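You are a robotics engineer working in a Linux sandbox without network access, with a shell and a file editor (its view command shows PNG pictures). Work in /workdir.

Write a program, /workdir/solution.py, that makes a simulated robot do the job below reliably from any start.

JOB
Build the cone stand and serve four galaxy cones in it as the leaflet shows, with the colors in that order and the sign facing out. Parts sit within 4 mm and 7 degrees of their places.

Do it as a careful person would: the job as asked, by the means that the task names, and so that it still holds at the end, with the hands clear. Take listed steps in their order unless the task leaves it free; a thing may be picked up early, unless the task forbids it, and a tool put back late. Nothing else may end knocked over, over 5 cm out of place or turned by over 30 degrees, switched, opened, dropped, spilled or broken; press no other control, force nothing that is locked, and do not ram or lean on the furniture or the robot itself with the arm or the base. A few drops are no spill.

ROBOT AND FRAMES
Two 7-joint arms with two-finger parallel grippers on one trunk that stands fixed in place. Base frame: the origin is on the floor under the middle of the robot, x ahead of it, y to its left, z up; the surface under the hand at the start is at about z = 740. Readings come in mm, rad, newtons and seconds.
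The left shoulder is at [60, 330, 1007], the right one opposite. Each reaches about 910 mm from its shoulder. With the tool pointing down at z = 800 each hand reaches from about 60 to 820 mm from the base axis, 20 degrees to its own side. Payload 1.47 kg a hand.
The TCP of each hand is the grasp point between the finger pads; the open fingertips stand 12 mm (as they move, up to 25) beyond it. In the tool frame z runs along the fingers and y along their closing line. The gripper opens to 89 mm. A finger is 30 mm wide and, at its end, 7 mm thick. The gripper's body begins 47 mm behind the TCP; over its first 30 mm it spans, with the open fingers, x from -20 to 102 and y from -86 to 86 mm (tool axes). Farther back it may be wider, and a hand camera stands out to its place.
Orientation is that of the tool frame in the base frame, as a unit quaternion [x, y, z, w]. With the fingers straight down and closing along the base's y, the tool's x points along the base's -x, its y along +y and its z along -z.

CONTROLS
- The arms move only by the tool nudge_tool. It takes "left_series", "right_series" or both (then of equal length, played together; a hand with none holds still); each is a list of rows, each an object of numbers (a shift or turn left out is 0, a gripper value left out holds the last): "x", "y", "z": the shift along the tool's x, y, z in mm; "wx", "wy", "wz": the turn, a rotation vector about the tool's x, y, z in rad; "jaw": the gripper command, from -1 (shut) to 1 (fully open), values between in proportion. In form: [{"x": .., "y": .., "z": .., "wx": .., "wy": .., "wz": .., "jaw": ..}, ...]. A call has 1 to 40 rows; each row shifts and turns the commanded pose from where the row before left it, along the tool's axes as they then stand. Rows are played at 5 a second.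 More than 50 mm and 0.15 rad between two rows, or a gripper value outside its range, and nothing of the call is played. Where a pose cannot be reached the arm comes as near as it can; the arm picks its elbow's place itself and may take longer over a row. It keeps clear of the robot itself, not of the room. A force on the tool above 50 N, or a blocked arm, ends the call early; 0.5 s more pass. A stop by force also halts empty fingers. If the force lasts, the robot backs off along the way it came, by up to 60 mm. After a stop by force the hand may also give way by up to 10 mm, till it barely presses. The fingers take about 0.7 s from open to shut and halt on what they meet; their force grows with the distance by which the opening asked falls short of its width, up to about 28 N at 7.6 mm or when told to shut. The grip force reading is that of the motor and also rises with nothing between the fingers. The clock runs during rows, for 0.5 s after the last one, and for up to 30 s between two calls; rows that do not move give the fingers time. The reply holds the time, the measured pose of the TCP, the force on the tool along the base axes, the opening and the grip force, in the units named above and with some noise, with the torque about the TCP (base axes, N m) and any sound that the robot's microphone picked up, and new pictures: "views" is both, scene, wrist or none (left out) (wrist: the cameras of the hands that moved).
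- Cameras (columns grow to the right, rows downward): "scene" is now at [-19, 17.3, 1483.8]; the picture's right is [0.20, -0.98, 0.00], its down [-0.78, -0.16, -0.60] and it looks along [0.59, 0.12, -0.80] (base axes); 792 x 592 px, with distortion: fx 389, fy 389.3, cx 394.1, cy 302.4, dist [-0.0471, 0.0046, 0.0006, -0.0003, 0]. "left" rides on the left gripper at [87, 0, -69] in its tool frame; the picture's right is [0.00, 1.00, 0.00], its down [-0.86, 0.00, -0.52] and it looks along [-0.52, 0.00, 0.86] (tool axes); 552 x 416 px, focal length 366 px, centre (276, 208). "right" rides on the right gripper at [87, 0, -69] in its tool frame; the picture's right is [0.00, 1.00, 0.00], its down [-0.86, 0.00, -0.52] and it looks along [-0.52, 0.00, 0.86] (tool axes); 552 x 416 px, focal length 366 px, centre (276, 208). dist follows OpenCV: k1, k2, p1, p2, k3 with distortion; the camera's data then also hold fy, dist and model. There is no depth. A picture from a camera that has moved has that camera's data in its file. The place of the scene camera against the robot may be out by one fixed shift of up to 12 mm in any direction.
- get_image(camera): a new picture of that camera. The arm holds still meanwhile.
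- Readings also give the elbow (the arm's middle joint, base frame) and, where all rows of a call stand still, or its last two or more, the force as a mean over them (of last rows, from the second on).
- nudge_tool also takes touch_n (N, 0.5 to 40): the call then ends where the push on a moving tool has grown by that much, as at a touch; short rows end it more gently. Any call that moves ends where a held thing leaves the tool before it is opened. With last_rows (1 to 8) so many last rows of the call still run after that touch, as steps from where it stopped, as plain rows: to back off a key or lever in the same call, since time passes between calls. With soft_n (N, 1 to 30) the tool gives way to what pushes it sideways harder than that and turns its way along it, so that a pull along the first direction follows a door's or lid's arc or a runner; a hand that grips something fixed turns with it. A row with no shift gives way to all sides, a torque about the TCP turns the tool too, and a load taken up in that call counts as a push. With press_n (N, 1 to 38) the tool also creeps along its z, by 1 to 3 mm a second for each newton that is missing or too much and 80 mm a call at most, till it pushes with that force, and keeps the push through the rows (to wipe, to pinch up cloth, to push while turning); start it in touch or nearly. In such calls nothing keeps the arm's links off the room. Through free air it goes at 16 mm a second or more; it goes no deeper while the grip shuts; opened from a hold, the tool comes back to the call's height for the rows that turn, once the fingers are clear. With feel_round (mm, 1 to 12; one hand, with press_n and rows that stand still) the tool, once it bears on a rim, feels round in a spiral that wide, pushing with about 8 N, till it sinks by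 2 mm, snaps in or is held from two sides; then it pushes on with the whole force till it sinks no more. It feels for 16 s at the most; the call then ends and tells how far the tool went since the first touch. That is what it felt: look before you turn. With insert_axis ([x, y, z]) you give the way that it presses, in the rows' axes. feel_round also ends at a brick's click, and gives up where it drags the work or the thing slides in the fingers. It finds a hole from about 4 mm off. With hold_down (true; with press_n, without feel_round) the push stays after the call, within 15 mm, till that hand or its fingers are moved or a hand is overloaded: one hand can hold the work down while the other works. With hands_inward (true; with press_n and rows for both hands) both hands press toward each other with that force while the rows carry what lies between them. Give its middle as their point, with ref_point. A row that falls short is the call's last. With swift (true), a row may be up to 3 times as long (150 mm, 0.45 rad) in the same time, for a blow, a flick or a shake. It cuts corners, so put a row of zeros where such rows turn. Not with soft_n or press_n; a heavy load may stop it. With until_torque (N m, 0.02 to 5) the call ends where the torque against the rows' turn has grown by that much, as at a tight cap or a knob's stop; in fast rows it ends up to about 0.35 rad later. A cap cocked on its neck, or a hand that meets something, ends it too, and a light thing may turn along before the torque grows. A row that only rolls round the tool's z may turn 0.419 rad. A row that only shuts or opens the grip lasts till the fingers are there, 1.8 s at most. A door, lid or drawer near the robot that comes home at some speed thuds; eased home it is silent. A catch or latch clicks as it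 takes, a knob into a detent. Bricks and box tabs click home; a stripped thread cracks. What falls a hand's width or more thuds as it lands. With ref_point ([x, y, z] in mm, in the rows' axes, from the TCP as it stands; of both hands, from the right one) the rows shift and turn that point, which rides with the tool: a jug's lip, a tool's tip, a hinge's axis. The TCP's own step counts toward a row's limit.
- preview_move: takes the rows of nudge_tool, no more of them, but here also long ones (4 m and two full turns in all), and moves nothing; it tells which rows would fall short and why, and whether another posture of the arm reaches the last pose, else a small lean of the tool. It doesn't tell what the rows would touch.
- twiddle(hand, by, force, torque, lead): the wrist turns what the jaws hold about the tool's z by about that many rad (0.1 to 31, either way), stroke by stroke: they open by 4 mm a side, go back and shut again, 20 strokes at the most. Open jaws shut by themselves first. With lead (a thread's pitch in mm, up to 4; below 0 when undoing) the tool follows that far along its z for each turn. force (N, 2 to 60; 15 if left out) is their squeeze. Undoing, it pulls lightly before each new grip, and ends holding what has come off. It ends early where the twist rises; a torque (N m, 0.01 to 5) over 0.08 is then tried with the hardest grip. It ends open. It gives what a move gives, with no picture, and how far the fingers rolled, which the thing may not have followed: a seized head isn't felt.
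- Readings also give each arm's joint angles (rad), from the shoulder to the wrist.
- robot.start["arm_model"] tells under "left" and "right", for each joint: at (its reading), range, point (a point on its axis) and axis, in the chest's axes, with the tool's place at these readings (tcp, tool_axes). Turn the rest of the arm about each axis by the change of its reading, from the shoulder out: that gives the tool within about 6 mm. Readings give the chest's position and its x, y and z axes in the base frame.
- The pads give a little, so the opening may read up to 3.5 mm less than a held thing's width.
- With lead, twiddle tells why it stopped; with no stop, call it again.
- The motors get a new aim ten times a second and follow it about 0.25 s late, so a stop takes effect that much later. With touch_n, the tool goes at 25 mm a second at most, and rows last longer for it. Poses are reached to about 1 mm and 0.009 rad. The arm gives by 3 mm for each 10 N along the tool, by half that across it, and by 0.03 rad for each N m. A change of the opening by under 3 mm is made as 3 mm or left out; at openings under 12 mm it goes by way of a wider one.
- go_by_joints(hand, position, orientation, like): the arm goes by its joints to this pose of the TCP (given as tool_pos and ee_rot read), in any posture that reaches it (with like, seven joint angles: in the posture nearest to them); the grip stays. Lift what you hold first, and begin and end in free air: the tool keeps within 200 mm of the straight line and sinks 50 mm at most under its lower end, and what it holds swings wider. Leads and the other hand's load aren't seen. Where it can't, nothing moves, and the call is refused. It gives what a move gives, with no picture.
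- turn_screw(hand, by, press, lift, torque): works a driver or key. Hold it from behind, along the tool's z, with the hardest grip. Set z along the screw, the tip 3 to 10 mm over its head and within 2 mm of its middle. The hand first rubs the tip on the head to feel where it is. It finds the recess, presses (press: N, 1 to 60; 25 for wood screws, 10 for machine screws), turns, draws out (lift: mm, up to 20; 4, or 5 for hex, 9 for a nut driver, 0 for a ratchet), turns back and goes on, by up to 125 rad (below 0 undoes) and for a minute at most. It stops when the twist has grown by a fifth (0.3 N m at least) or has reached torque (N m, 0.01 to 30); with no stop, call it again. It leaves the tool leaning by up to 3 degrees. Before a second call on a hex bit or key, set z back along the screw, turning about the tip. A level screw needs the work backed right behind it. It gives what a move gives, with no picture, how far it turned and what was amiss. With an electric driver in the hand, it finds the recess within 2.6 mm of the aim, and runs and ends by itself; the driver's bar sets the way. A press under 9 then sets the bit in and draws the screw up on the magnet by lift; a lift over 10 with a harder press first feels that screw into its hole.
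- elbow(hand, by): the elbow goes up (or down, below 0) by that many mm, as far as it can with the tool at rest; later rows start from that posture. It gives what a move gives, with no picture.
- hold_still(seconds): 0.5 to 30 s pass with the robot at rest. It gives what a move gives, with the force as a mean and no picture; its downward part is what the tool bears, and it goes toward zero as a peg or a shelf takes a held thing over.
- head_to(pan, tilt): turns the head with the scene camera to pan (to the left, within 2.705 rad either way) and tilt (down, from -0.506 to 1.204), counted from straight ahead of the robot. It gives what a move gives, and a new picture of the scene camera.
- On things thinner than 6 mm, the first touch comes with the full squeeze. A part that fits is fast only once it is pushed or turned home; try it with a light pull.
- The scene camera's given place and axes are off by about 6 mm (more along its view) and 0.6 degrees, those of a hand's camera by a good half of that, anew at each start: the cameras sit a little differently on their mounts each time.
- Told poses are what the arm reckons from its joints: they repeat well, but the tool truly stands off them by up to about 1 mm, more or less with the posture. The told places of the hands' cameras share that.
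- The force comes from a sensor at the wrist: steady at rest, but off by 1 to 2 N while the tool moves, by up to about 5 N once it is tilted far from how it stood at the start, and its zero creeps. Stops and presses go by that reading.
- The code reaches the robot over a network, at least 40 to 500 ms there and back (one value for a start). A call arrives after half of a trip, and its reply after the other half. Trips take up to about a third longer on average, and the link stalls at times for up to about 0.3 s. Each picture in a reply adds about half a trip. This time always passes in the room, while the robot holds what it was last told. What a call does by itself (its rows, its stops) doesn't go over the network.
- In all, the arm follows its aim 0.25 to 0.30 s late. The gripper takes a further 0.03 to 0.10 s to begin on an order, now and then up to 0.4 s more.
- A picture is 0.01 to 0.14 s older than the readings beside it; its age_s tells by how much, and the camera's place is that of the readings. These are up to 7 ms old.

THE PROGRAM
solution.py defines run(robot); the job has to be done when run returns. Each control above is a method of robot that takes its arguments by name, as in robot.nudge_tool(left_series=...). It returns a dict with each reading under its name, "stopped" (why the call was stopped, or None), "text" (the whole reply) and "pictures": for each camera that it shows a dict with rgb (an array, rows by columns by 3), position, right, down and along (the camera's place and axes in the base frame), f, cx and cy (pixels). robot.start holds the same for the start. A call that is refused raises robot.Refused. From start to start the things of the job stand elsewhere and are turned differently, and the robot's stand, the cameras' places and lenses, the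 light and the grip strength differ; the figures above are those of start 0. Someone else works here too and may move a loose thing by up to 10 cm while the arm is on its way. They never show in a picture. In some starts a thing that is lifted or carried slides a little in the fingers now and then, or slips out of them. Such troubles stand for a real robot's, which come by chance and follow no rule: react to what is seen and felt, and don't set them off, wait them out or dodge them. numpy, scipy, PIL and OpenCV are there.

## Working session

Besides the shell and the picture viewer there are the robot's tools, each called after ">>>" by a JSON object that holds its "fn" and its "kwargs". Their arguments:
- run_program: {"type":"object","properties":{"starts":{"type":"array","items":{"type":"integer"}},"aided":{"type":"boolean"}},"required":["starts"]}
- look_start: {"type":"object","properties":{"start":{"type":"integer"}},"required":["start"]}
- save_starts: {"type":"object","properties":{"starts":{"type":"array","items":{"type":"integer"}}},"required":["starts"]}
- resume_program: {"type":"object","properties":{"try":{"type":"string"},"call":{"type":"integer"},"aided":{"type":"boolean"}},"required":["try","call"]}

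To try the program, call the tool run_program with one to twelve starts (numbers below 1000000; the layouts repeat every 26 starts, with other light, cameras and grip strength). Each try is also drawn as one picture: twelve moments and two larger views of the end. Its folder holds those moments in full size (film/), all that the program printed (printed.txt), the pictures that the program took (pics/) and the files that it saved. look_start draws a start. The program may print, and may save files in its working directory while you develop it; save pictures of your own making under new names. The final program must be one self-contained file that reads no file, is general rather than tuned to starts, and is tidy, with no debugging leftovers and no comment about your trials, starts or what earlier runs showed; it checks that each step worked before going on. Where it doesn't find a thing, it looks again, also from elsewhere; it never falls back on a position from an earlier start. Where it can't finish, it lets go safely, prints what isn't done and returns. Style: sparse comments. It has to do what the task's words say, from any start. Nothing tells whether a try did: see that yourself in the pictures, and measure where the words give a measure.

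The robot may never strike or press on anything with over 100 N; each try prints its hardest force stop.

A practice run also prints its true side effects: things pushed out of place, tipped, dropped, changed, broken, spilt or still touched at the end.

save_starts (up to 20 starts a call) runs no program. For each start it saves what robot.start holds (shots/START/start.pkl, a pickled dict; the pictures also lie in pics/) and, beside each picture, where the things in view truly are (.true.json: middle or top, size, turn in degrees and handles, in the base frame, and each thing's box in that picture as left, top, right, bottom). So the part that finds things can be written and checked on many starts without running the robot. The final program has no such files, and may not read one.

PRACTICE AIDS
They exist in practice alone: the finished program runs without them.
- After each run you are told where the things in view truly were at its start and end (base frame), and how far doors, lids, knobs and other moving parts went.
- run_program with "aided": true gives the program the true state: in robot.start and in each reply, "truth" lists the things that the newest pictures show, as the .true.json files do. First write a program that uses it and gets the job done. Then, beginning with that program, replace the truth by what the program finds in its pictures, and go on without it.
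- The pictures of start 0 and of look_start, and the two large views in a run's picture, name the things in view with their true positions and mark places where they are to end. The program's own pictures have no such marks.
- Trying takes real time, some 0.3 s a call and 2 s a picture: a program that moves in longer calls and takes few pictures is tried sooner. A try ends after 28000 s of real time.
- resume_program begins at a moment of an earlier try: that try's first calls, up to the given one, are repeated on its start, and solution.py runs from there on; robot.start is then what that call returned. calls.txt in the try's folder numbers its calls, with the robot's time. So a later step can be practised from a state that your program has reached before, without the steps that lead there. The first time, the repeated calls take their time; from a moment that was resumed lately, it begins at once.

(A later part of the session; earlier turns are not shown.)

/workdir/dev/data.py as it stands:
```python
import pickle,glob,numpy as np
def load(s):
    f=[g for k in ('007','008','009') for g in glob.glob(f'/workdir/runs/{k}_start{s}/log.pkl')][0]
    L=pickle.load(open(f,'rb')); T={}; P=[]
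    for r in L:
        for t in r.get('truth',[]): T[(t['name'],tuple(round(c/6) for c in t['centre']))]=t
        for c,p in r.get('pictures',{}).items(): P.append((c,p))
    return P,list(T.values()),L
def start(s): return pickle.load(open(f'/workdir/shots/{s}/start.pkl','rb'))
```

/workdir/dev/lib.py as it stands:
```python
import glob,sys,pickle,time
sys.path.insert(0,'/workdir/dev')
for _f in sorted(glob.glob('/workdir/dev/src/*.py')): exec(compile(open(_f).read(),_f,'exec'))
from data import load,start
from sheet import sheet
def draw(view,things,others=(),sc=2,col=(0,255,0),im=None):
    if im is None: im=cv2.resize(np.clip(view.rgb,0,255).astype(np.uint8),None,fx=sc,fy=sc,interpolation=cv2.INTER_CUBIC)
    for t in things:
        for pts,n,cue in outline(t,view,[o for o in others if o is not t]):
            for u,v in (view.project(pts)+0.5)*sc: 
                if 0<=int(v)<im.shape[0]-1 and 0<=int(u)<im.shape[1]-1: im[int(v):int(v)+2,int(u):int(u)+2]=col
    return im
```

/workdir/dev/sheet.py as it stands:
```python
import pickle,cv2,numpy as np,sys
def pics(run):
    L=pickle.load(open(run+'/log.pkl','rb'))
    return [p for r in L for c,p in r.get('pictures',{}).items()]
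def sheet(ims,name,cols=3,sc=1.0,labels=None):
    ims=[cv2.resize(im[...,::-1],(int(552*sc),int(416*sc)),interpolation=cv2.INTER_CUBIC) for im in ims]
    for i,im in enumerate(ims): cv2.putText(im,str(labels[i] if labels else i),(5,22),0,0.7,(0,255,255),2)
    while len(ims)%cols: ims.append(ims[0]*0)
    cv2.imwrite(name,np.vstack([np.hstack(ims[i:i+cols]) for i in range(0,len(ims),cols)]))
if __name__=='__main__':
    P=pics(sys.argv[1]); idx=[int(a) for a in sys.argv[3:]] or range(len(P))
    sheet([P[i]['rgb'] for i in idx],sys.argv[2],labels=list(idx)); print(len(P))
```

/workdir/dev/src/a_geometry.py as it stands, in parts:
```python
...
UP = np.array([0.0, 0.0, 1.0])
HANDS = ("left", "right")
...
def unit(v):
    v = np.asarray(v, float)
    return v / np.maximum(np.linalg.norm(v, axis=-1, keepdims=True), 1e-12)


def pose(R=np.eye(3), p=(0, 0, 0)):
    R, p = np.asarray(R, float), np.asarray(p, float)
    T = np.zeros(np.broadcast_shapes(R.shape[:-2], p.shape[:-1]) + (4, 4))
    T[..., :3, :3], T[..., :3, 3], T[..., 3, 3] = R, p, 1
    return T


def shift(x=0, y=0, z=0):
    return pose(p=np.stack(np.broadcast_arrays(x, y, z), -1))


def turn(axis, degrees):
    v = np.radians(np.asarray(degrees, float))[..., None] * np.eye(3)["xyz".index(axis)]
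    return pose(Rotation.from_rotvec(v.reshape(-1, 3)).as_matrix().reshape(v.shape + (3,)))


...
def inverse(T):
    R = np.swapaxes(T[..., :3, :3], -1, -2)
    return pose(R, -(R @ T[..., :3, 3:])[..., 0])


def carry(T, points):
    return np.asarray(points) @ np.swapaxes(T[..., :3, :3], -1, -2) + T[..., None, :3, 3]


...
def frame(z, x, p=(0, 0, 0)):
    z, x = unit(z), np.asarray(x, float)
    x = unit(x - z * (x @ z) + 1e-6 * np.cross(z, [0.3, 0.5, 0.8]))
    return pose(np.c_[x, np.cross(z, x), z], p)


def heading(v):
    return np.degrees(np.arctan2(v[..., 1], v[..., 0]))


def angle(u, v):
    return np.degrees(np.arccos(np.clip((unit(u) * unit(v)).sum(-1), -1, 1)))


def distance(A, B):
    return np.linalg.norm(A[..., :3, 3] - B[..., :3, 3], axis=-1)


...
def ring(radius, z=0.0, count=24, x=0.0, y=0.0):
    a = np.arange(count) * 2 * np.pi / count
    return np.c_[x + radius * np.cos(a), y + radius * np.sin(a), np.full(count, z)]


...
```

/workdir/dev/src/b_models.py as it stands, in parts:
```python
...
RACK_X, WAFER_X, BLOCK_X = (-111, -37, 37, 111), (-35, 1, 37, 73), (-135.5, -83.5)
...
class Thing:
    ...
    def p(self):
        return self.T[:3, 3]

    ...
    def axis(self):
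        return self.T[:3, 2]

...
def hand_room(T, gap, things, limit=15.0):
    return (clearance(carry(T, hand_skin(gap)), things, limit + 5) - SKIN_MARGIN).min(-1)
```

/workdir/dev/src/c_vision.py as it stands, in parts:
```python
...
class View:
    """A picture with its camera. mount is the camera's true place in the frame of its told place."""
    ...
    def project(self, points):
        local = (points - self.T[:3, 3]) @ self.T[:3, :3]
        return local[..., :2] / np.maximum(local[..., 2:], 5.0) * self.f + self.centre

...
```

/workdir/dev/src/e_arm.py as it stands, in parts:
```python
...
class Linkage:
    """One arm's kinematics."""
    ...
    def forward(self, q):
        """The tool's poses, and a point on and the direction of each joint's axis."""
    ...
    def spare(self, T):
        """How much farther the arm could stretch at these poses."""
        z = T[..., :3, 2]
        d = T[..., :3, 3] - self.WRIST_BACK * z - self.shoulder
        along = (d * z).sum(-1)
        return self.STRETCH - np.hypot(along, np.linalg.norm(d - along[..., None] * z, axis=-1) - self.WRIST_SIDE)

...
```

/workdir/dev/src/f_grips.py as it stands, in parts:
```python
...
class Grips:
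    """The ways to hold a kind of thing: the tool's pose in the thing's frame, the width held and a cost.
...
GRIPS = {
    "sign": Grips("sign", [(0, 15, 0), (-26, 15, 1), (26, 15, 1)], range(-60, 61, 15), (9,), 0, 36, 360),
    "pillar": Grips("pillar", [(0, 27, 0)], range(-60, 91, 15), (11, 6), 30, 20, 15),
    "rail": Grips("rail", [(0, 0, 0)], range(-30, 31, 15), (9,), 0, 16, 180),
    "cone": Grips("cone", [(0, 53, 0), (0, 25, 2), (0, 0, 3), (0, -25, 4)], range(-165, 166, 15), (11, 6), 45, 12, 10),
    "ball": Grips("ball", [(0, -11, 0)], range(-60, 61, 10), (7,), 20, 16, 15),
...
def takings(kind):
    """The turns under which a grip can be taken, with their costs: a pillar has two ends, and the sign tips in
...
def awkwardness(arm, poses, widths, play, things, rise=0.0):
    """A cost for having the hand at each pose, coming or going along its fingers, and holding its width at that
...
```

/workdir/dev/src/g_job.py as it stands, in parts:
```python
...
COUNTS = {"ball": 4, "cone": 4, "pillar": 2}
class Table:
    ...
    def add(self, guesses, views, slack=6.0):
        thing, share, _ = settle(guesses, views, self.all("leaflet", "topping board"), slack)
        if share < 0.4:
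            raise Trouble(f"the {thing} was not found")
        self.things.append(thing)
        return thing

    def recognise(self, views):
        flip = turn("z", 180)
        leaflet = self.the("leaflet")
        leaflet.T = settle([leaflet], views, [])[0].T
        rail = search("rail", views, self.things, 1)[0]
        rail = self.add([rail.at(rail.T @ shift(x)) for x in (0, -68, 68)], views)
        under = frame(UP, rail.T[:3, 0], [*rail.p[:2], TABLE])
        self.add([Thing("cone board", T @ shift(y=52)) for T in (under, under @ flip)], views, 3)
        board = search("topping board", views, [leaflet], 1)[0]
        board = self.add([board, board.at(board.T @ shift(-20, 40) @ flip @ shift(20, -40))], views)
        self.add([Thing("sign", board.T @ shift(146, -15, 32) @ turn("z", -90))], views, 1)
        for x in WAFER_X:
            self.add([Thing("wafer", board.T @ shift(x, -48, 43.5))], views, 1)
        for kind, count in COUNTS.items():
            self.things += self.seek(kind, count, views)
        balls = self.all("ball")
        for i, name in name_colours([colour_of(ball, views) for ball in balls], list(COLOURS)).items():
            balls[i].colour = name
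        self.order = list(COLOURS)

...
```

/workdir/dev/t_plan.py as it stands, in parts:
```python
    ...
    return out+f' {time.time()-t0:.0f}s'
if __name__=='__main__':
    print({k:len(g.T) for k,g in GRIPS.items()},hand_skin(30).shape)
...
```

```bash
cd /workdir/dev; export OMP_NUM_THREADS=1 OPENBLAS_NUM_THREADS=1; cat > t_true.py <<'E'
from lib import *
WW=pickle.load(open('worlds.pkl','rb')); out=[]
NM={'cone':'waffle','base':'stand base','rail':'holed'}
for s in range(26):
    P,T,L=load(s); W=[Thing(*w) for w in WW[s]]
    def tr(t):
        nm=f'{t.colour} ice' if t.kind=='ball' else NM.get(t.kind,t.kind)
        c=[x for x in T if nm in x['name']]
        return min(c,key=lambda x:np.linalg.norm(t.p-x['centre'])) if c else None
    bad=[]
    for t in W:
        x=tr(t)
        if x is None or t.kind=='wafer': continue
        e=np.linalg.norm(t.p-x['centre'])
        if e>15: bad.append((t.kind,round(e)))
        if t.kind in('base','rail','sign'): t.T=pose(p=x['centre'])@turn('z',x['yaw'])
        else:
            h=heading(t.axis if t.axis[2]>-.5 else -t.axis); t.T=pose(p=x['centre'])@turn('z',h)@turn('y',x['tilt'])
    g=lambda k:[t for t in W if t.kind==k]
    old=g('topping board')[0].T.copy()
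    g('topping board')[0].T=g('sign')[0].T@inverse(shift(146,-15,32)@turn('z',-90))
    for w,x in zip(g('wafer'),WAFER_X): w.T=g('topping board')[0].T@shift(x,-48,43)
    cb=g('cone board')[0]; r=g('rail')[0].T
    if r[:3,0]@cb.T[:3,0]<0: r=r@turn('z',180)
    cb.T=r@shift(0,52,-24)
    lf=g('leaflet')[0]; lf.T=frame(UP,lf.T[:3,0],[*lf.p[:2],740])
    print(s,bad,round(float(distance(old,g('topping board')[0].T))),{k:len(g(k)) for k in COUNTS},end=' | ')
    out.append([(t.kind,t.T,t.colour) for t in W])
pickle.dump(out,open('true_worlds.pkl','wb'))
E
python3 t_true.py; cat > t_map.py <<'E'
from lib import *
COL={'cone':(40,140,230),'base':(40,60,110),'rail':(40,60,110),'pillar':(0,0,0),'sign':(200,0,200),'wafer':(0,0,200),'leaflet':(230,230,230),'cone board':(150,190,210),'topping board':(170,170,170)}
BC={'blue':(255,80,0),'pink':(180,120,255),'black':(30,30,30),'purple':(160,0,120)}
def plot(W,sc=0.36,label='',box=(200,1020,-480,760)):
    x0,x1,y0,y1=box
    im=np.full((int((x1-x0)*sc),int((y1-y0)*sc),3),255,np.uint8)
    px=lambda p:np.c_[(y1-p[:,1])*sc,(x1-p[:,0])*sc].round().astype(np.int32)
    items=[(carry(t.T,s.corners),t) for t in W for s in t.model.solids]
    for c,t in sorted(items,key=lambda a:a[0][:,2].max()):
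        col=BC.get(t.colour) or COL[t.kind]; h=cv2.convexHull(px(c))
        cv2.fillConvexPoly(im,h,col)
        if 'board' in t.kind: cv2.polylines(im,[h],True,(90,90,90))
    for y in (330,-330):
        for r in (725,874): cv2.polylines(im,[px(ring(r,0,200,60,y))],True,(0,200,0))
    cv2.putText(im,str(label),(4,im.shape[0]-6),0,0.7,(0,0,255),2); im[0]=0; im[:,0]=0
    return im
if __name__=='__main__':
    WW=pickle.load(open('true_worlds.pkl','rb'))
    ims=[plot([Thing(*w) for w in WW[s]],label=s) for s in range(26)]+[None]*2
    ims=[i if i is not None else ims[0]*0 for i in ims]
    cv2.imwrite('/tmp/m1.png',np.vstack([np.hstack(ims[i:i+4]) for i in range(0,16,4)]))
    cv2.imwrite('/tmp/m2.png',np.vstack([np.hstack(ims[i:i+4]) for i in range(16,28,4)]))
E
python3 t_map.py
```

```text
0 [] 1 {'ball': 4, 'cone': 4, 'pillar': 2} | 1 [] 2 {'ball': 4, 'cone': 4, 'pillar': 2} | 2 [] 7 {'ball': 4, 'cone': 4, 'pillar': 2} | 3 [] 1 {'ball': 4, 'cone': 4, 'pillar': 2} | 4 [] 1 {'ball': 4, 'cone': 4, 'pillar': 2} | 5 [] 2 {'ball': 4, 'cone': 4, 'pillar': 2} | 6 [('cone', 31)] 2 {'ball': 4, 'cone': 4, 'pillar': 2} | 7 [] 1 {'ball': 4, 'cone': 4, 'pillar': 2} | 8 [] 0 {'ball': 4, 'cone': 4, 'pillar': 2} | 9 [] 1 {'ball': 4, 'cone': 4, 'pillar': 2} | 10 [('pillar', 666)] 2 {'ball': 4, 'cone': 4, 'pillar': 2} | 11 [] 4 {'ball': 4, 'cone': 4, 'pillar': 2} | 12 [] 2 {'ball': 4, 'cone': 4, 'pillar': 2} | 13 [('pillar', 778)] 2 {'ball': 4, 'cone': 4, 'pillar': 2} | 14 [] 2 {'ball': 4, 'cone': 4, 'pillar': 2} | 15 [] 6 {'ball': 4, 'cone': 4, 'pillar': 2} | 16 [] 1 {'ball': 4, 'cone': 4, 'pillar': 2} | 17 [] 5 {'ball': 4, 'cone': 4, 'pillar': 2} | 18 [] 0 {'ball': 4, 'cone': 3, 'pillar': 2} | 19 [('sign', 33)] 33 {'ball': 4, 'cone': 3, 'pillar': 2} | 20 [] 1 {'ball': 4, 'cone': 4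, 'pillar': 2} | 21 [] 7 {'ball': 4, 'cone': 4, 'pillar': 2} | 22 [] 5 {'ball': 4, 'cone': 4, 'pillar': 2} | 23 [] 5 {'ball': 4, 'cone': 4, 'pillar': 2} | 24 [] 7 {'ball': 4, 'cone': 4, 'pillar': 2} | 25 [] 6 {'ball': 4, 'cone': 4, 'pillar': 2} | 
```

View /tmp/m1.png

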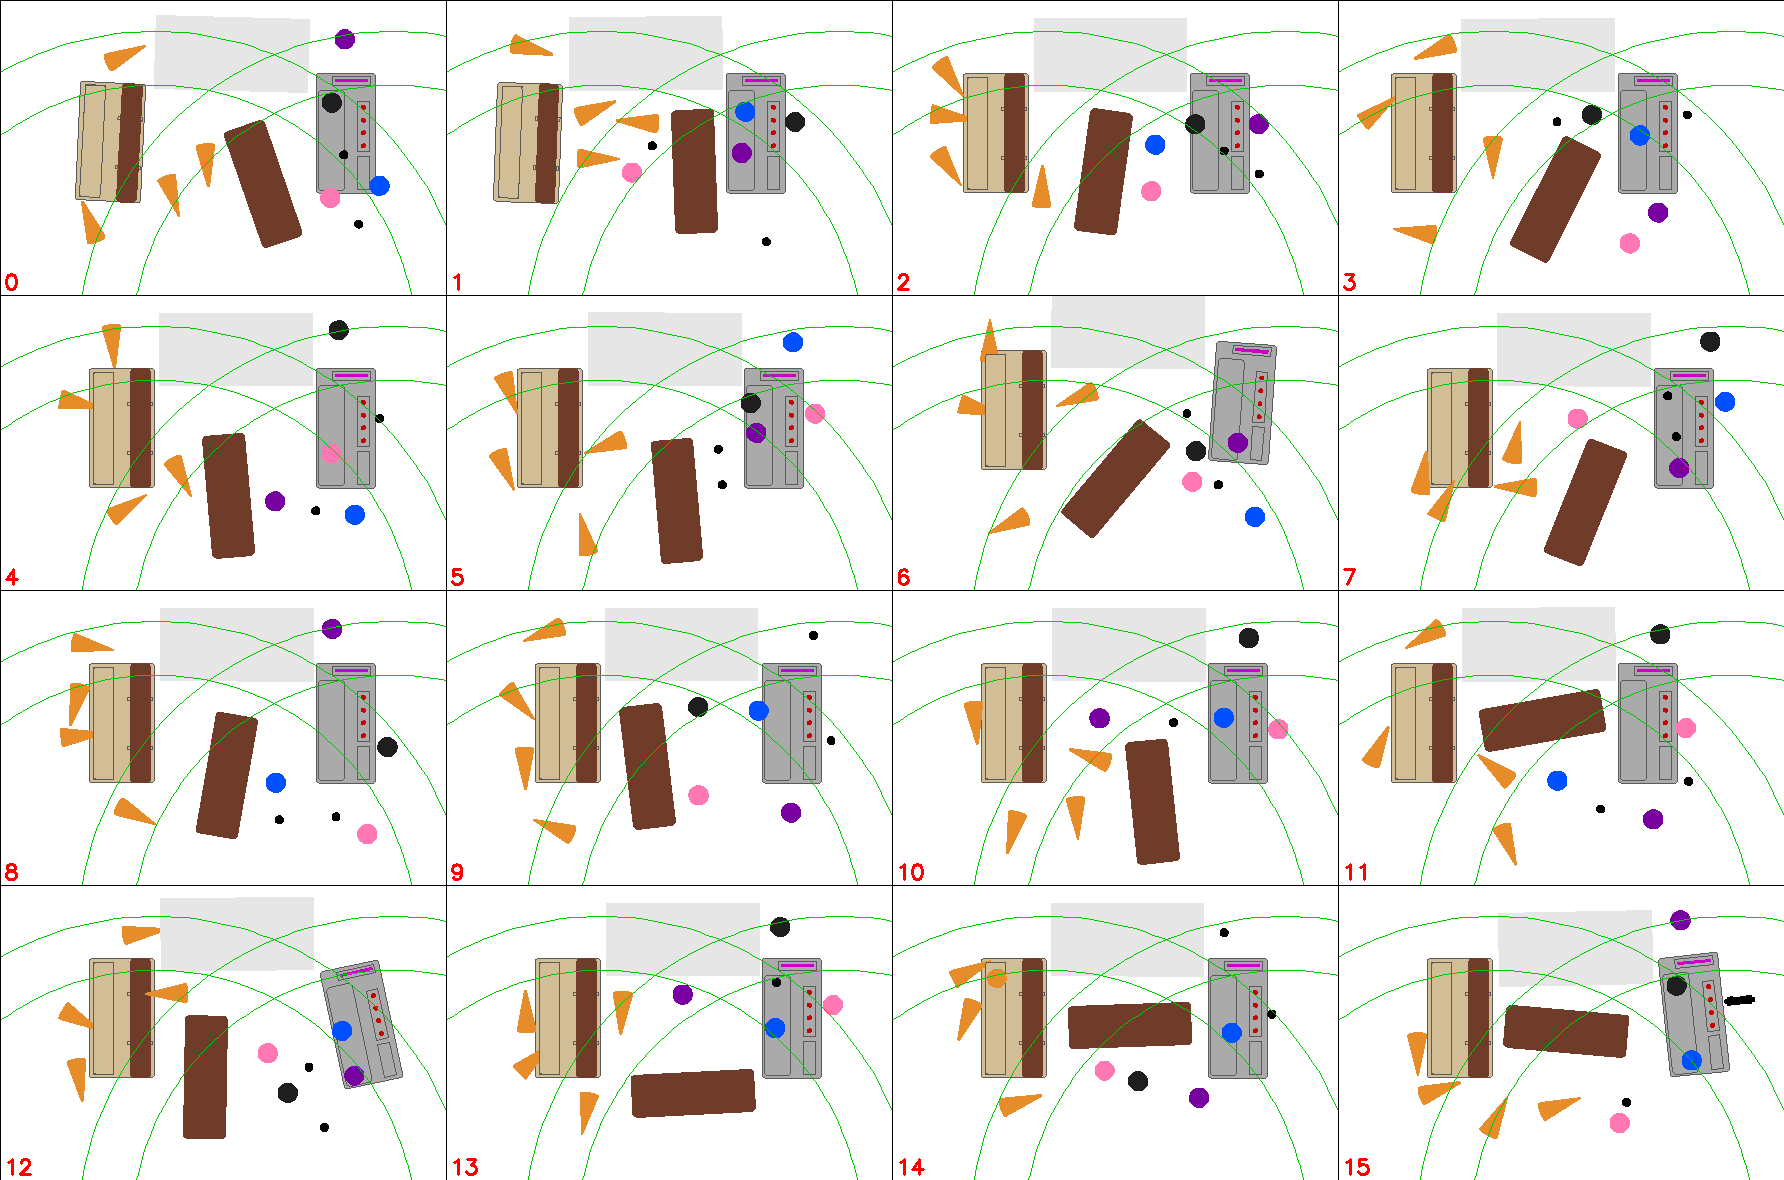

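View /tmp/m2.png

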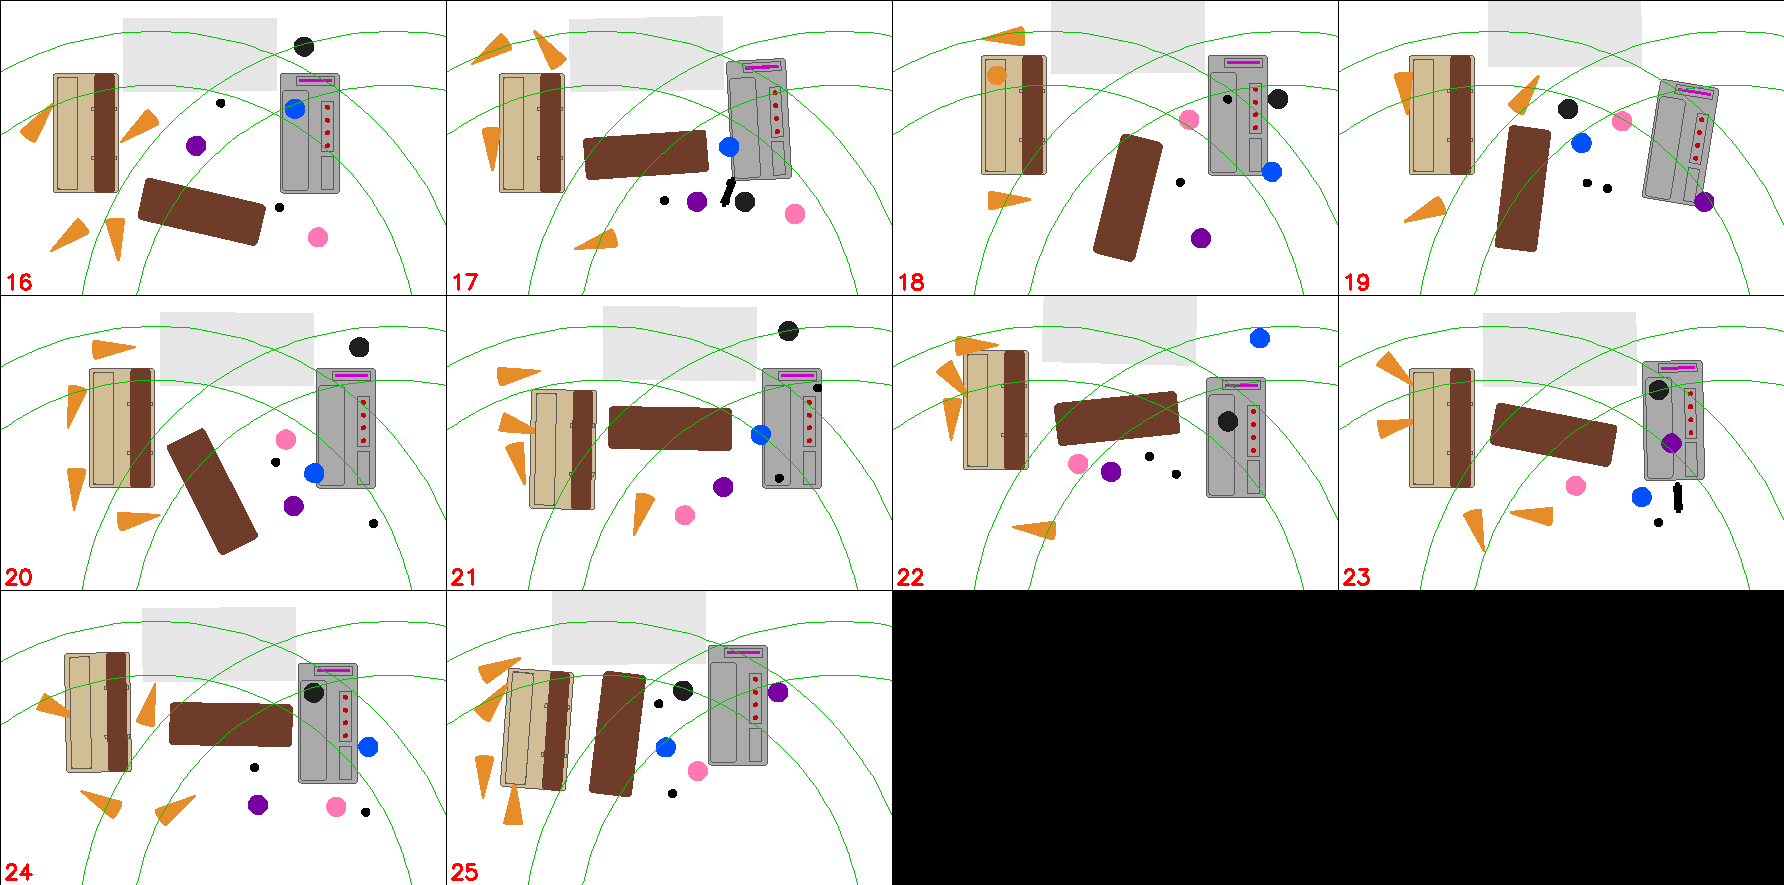

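```bash
cd /workdir/dev; export OMP_NUM_THREADS=1 OPENBLAS_NUM_THREADS=1; cat > t_far.py <<'E'
from lib import *
import multiprocessing as mp
WW=pickle.load(open('true_worlds.pkl','rb'))
def one(s):
    W=[Thing(*w) for w in WW[s]]; S=start(s); K={h:Linkage(S,h) for h in HANDS}; out=''
    for c in W:
        if c.kind not in('cone','ball','pillar'): continue
        O=[w for w in W if w is not c and w.kind not in ('rail','sign') and (w.kind not in('pillar',) or c.kind=='pillar') and (w.kind!='cone' or c.kind!='ball')]
        if c.kind=='pillar': O=[w for w in W if w is not c and w.kind!='sign']
        g=GRIPS[c.kind]; turns,_=takings(c.kind); best=np.inf
        for k in K.values(): best=min(best,awkwardness(k,c.T@turns@g.T[:,None],g.width[:,None],g.play,O).min())
        if best<np.inf: continue
        k=K['left' if c.p[1]>0 else 'right']
        top=carry(c.T,[[0,0,55 if c.kind=='cone' else 0]])[0]; d=top-k.shoulder
        out+=f"\n{s} {c.kind} r={np.hypot(*d[:2]):.0f} z={top[2]:.0f} off={(heading(c.axis)-heading(d)+180)%360-180:.0f} tilt={angle(c.axis,UP):.0f}"
        if c.kind=='cone':
            for depth,play in((6,6),(4,3)):
                G=Grips('cone',[(0,z,0) for z in (68,62,55,48,25,0,-25)],range(-165,166,10),(depth,),45,play,4)
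                T=(c.T@G.spins@G.T[:,None]).reshape(-1,4,4); w=np.repeat(G.width,len(G.spins))
                sp=k.spare(T); live=np.flatnonzero((sp>-40)&(T[:,2,2]<0))
                room=np.concatenate([hand_room(T[p],w[p]+play,O,5) for p in np.array_split(live,20)])
                ok=live[room>0.3]
                if len(ok):
                    i=ok[sp[ok].argmax()]; out+=f" | spare {sp[i]:.0f} w{w[i]:.0f} tilt{angle(T[i,:3,2],-UP):.0f} pitch{angle(T[i,:3,2],-c.axis):.0f}"
                else: out+=' | none'
    return out
if __name__=='__main__':
    print(''.join(mp.Pool(2).map(one,range(26))))
E
time python3 t_far.py
```

```text
multiprocessing.pool.RemoteTraceback: 
"""
Traceback (most recent call last):
  File "/workdir/dev/t_far.py", line 18, in one
    G=Grips('cone',[(0,z,0) for z in (68,62,55,48,25,0,-25)],range(-165,166,10),(depth,),45,play,4)
  File "/workdir/dev/src/f_grips.py", line 19, in __init__
    width = 2 * np.abs(points[(np.abs(points[:, 0]) < 15) & (np.abs(points[:, 2] + 20) < 18.5), 1]).max()
                ~~~~~~~~~~~~~~~~~~~~~~~~~~~~~~~~~~~~~~~~~~~~~~~~~~~~~~~~~~~~~~~~~~~~~~~~~~~~~~~~~~~~~~~^^
ValueError: zero-size array to reduction operation maximum which has no identity
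"""

The above exception was the direct cause of the following exception:

Traceback (most recent call last):
  File "/workdir/dev/t_far.py", line 28, in <module>
    print(''.join(mp.Pool(2).map(one,range(26))))
                  ~~~~~~~~~~~~~~^^^^^^^^^^^^^^^
ValueError: zero-size array to reduction operation maximum which has no identity

real	0m48.405s
user	1m12.734s
sys	0m14.355s
```

```bash
cd /workdir/dev; export OMP_NUM_THREADS=1 OPENBLAS_NUM_THREADS=1; sed -i 's/(68,62,55,48,25,0,-25)/(57,50,25,0,-25)/' t_far.py; time python3 t_far.py
```

```text
0 ball r=863 z=762 off=-9 tilt=0
1 cone r=873 z=765 off=59 tilt=78 | spare -21 w51 tilt36 pitch105 | spare -11 w51 tilt39 pitch105
3 cone r=848 z=765 off=-76 tilt=78 | none | none
4 ball r=876 z=762 off=-10 tilt=0
4 cone r=879 z=765 off=-4 tilt=78 | spare -0 w51 tilt48 pitch125 | spare 9 w34 tilt27 pitch105
5 ball r=840 z=762 off=-9 tilt=0
6 cone r=799 z=764 off=168 tilt=83 | none | none
7 ball r=834 z=762 off=-4 tilt=0
8 ball r=869 z=762 off=-11 tilt=0
8 cone r=845 z=765 off=64 tilt=78 | spare 3 w51 tilt33 pitch95 | spare 14 w51 tilt36 pitch95
9 cone r=866 z=765 off=-77 tilt=78 | spare -18 w51 tilt32 pitch85 | spare -6 w51 tilt36 pitch85
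10 ball r=834 z=762 off=-7 tilt=0
10 pillar r=669 z=782 off=-28 tilt=0
10 pillar r=669 z=782 off=-28 tilt=0
11 ball r=861 z=762 off=-13 tilt=0
11 cone r=869 z=765 off=-70 tilt=78 | none | none
13 ball r=859 z=762 off=-11 tilt=0
13 pillar r=711 z=791 off=-14 tilt=0
13 pillar r=711 z=791 off=-14 tilt=0
15 ball r=874 z=762 off=-9 tilt=0
16 ball r=868 z=762 off=-17 tilt=0
17 cone r=795 z=764 off=-152 tilt=79 | spare -3 w51 tilt31 pitch75 | spare -2 w51 tilt31 pitch75
17 cone r=672 z=765 off=-26 tilt=78 | spare 90 w51 tilt36 pitch105 | spare 121 w51 tilt44 pitch115
17 cone r=886 z=764 off=-74 tilt=79 | none | spare -33 w51 tilt39 pitch75
17 pillar r=526 z=751 off=127 tilt=90
18 cone r=864 z=765 off=-91 tilt=78 | none | none
19 cone r=793 z=765 off=-12 tilt=78 | none | spare -34 w51 tilt29 pitch95
20 ball r=821 z=762 off=-7 tilt=0
20 cone r=826 z=765 off=83 tilt=78 | none | none
21 ball r=872 z=762 off=-9 tilt=0
22 ball r=844 z=762 off=-5 tilt=0
22 cone r=856 z=765 off=74 tilt=78 | none | none
real	2m14.714s
user	3m39.044s
sys	0m36.445s
```

```bash
cd /workdir/dev; export OMP_NUM_THREADS=1 OPENBLAS_NUM_THREADS=1; cat > t_arm.py <<'E'
from lib import *
ims=[]
for s in (0,3,9,14):
    S=start(s); v=View(S['pictures']['scene'],np.eye(4)); im=cv2.resize(np.clip(v.rgb,0,255).astype(np.uint8),None,fx=2,fy=2)
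    for h in HANDS:
        K=Linkage(S,h); q=np.array(S[h+'_joint angles']); T,P,A=[a[0] for a in K.forward(q)]
        z=T[:3,2]; neck=T[:3,3]-247*z; wrist=P[5]-A[5]*((P[5]-neck)@A[5])
        fore=A[4]*np.sign(A[4]@(P[3]-wrist))
        B=[(T[:3,3]-b*z,38,(0,255,0)) for b in (175,215,255)]+[(wrist+A[5]*l,40,(255,0,0) if l>0 else (255,255,0)) for l in (-30,30)]+[(wrist+fore*l,r,(0,0,255)) for l,r in ((90,45),(150,45),(210,48),(270,50))]
        for c,r,col in B:
            d=unit(c-v.T[:3,3]); e=frame(d,[1,.1,.2],c); pts=(v.project(carry(e,ring(r,0,40)))*2).astype(np.int32)
            cv2.polylines(im,[pts],True,col,1)
    ims.append(cv2.resize(im[:640,300:],None,fx=.75,fy=.75))
cv2.imwrite('/tmp/a.png',np.vstack([np.hstack(ims[:2]),np.hstack(ims[2:])])[...,::-1])
E
python3 t_arm.py
```

```text
(no output)
```

View /tmp/a.png

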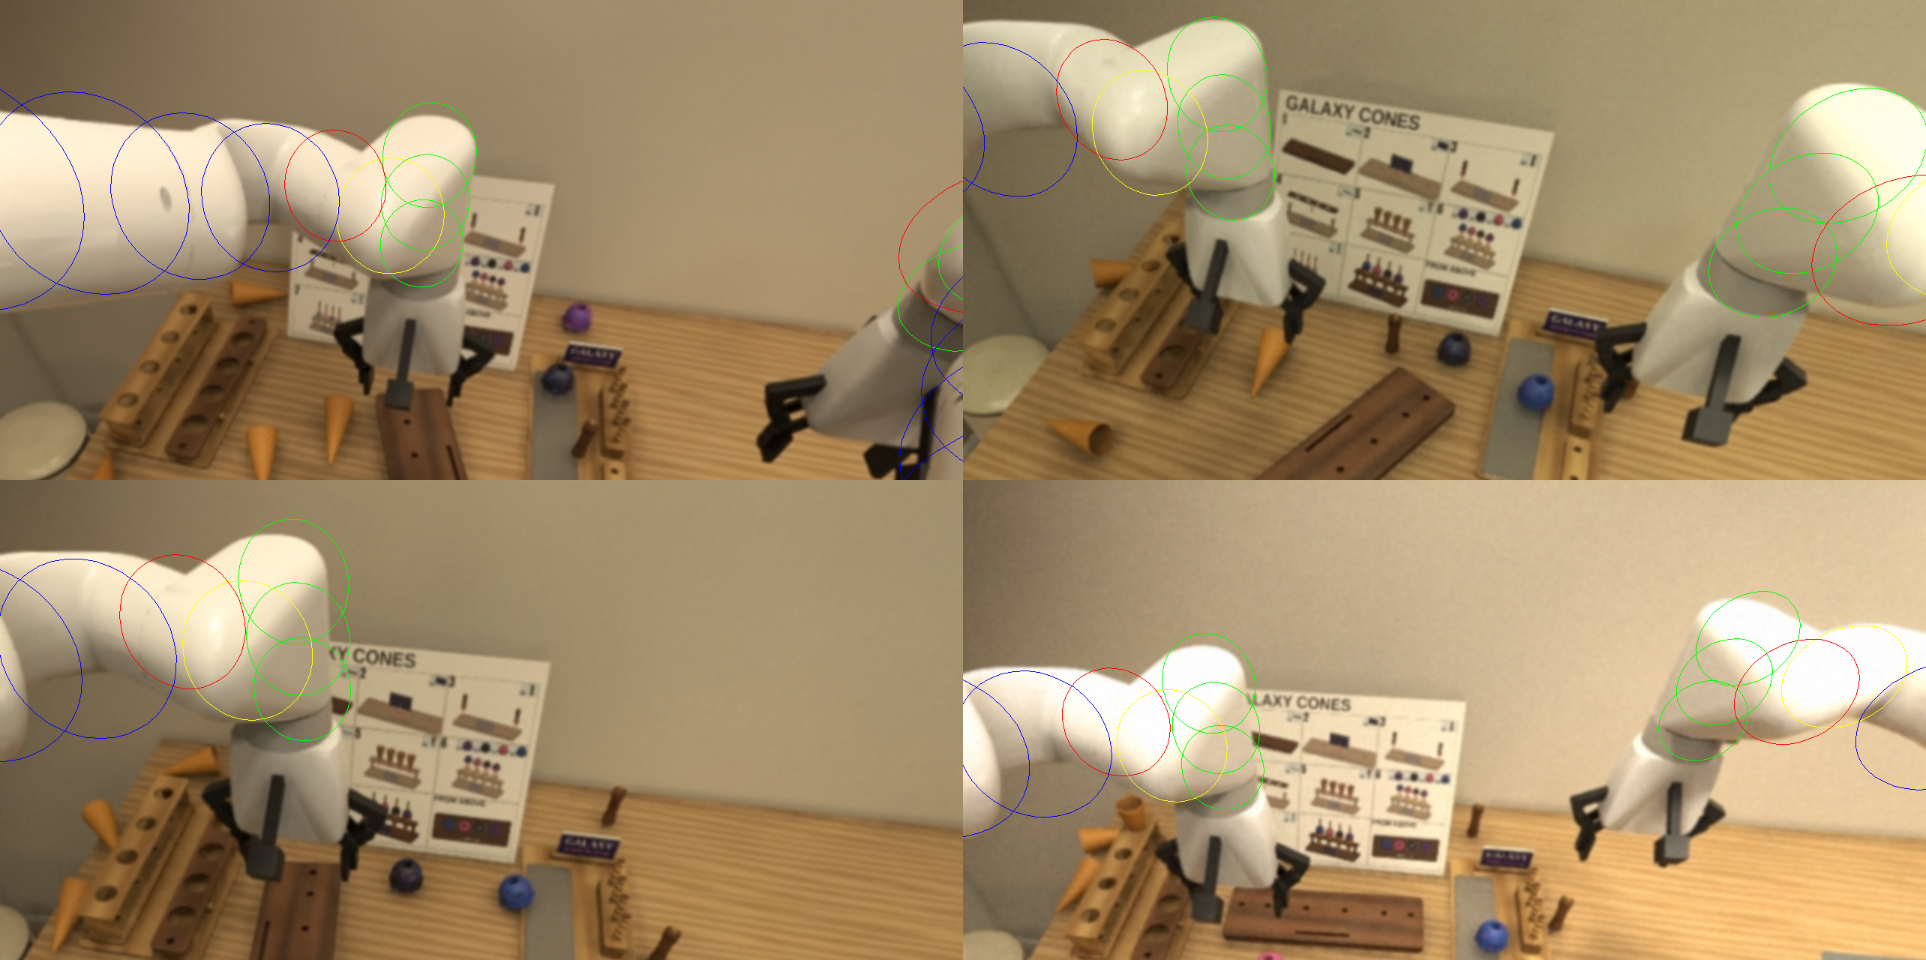

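```bash
cd /workdir/dev; export OMP_NUM_THREADS=1 OPENBLAS_NUM_THREADS=1
cat >> lib.py <<'E'
def run_views(run):
    d=pickle.load(open(glob.glob(f'/workdir/runs/{run}*/log.pkl')[0],'rb')); V=[]; R={}
    for r in d['log']:
        R.update(r)
        for c,p in r.get('pictures',{}).items():
            V.append((c,p,R.get(c+'_finger_gap'),r.get('truth')))
    def get(i):
        c,p,g,t=V[i]; v=View({**p,'rgb':cv2.imdecode(p['rgb'],1)},d['mounts'].get(c,np.eye(4)),g); v.truth=t; v.side=c; return v
    return d,get,len(V)
E
cat > t_ev.py <<'E'
from lib import *
d,get,n=run_views(sys.argv[1]); ims=[]; lab=[]
for a in sys.argv[2:]:
    i=int(a); v=get(i); im=None
    for w,pi,kind,T0,T1,oth in d['ev']:
        if pi==i: im=draw(v,[Thing(kind,T1)],[Thing(*o) for o in oth] if w=='renew' else [],im=im,col=(0,255,0) if w=='weigh' else (0,255,255))
    ims.append(im if im is not None else v.rgb.astype(np.uint8)); lab.append(a)
sheet(ims,'/tmp/a.png',3,1.1,lab)
E
python3 t_ev.py 018 24 27 28 33 41 42 44 46 47
```

```text
(no output)
```

View /tmp/a.png

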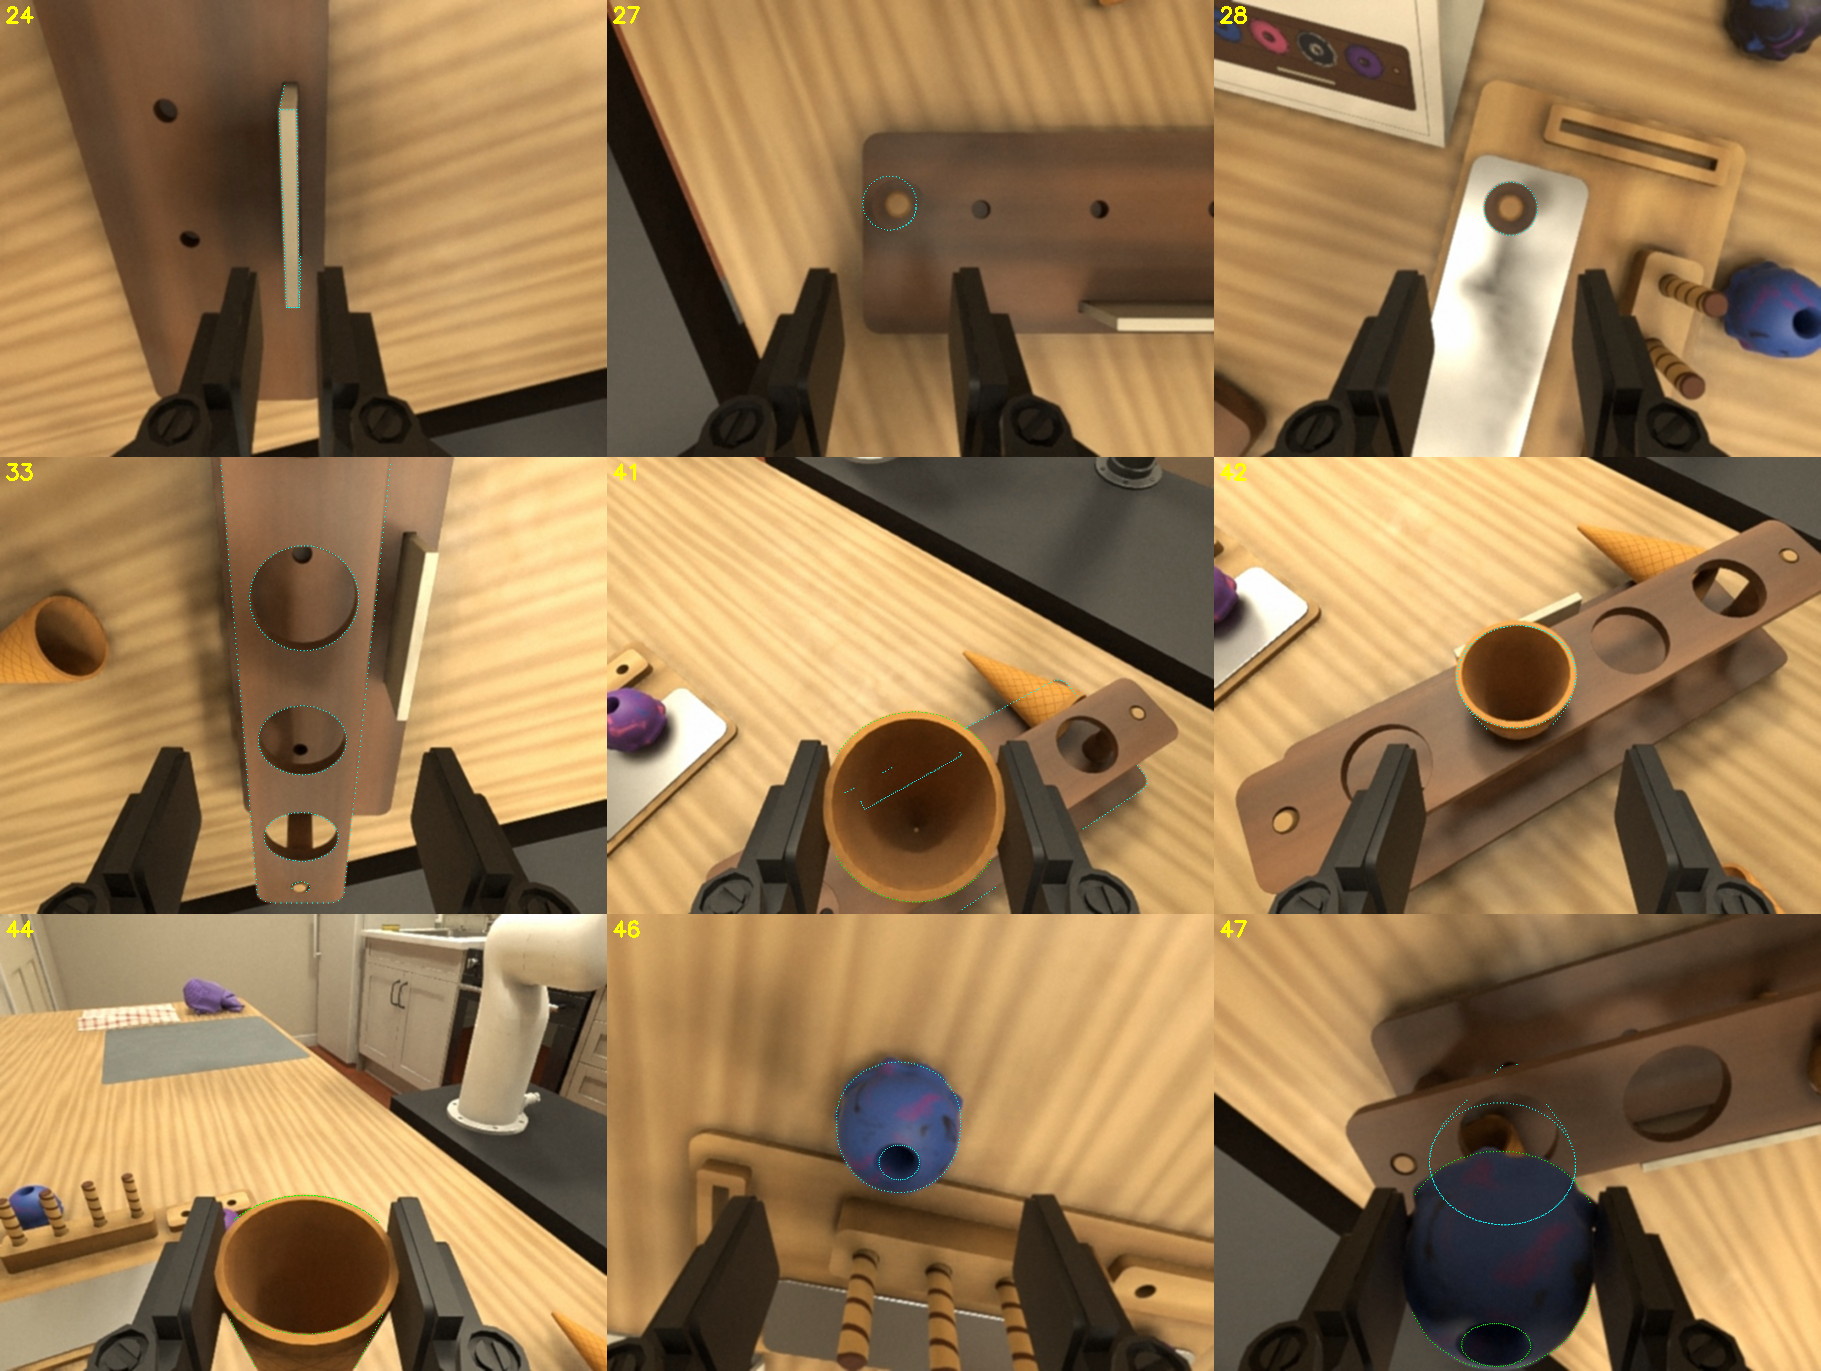

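```bash
cd /workdir/dev; export OMP_NUM_THREADS=1 OPENBLAS_NUM_THREADS=1; cat ../runs/020_start12/notes.txt | head -6; cat > t_all.py <<'E'
from lib import *
d,get,n=run_views(sys.argv[1]); W=[Thing(*w) for w in pickle.load(open(glob.glob(f'/workdir/runs/{sys.argv[1]}*/world.pkl')[0],'rb'))]
idx=[int(a) for a in sys.argv[2:]] or range(1,min(n,21))
sheet([draw(get(i),W,W) for i in idx],'/tmp/a.png',5 if len(idx)>9 else 3,0.7 if len(idx)>9 else 1.1,list(idx))
E
python3 t_all.py 020_start12
```

```text
   leaflet@[783.4, 100.6, 742.7]^[0.012, 0.0]
   base@[486.8, 192.6, 749.3]^[0.0, -0.004]
   rail@[650.1, 372.1, 764.7]^[0.002, -0.002]
   cone board@[650.1, 420.9, 740.9]^[0.002, 0.002]
   topping board@[660.4, -236.4, 740.3]^[-0.0, 0.004]
Traceback (most recent call last):
```

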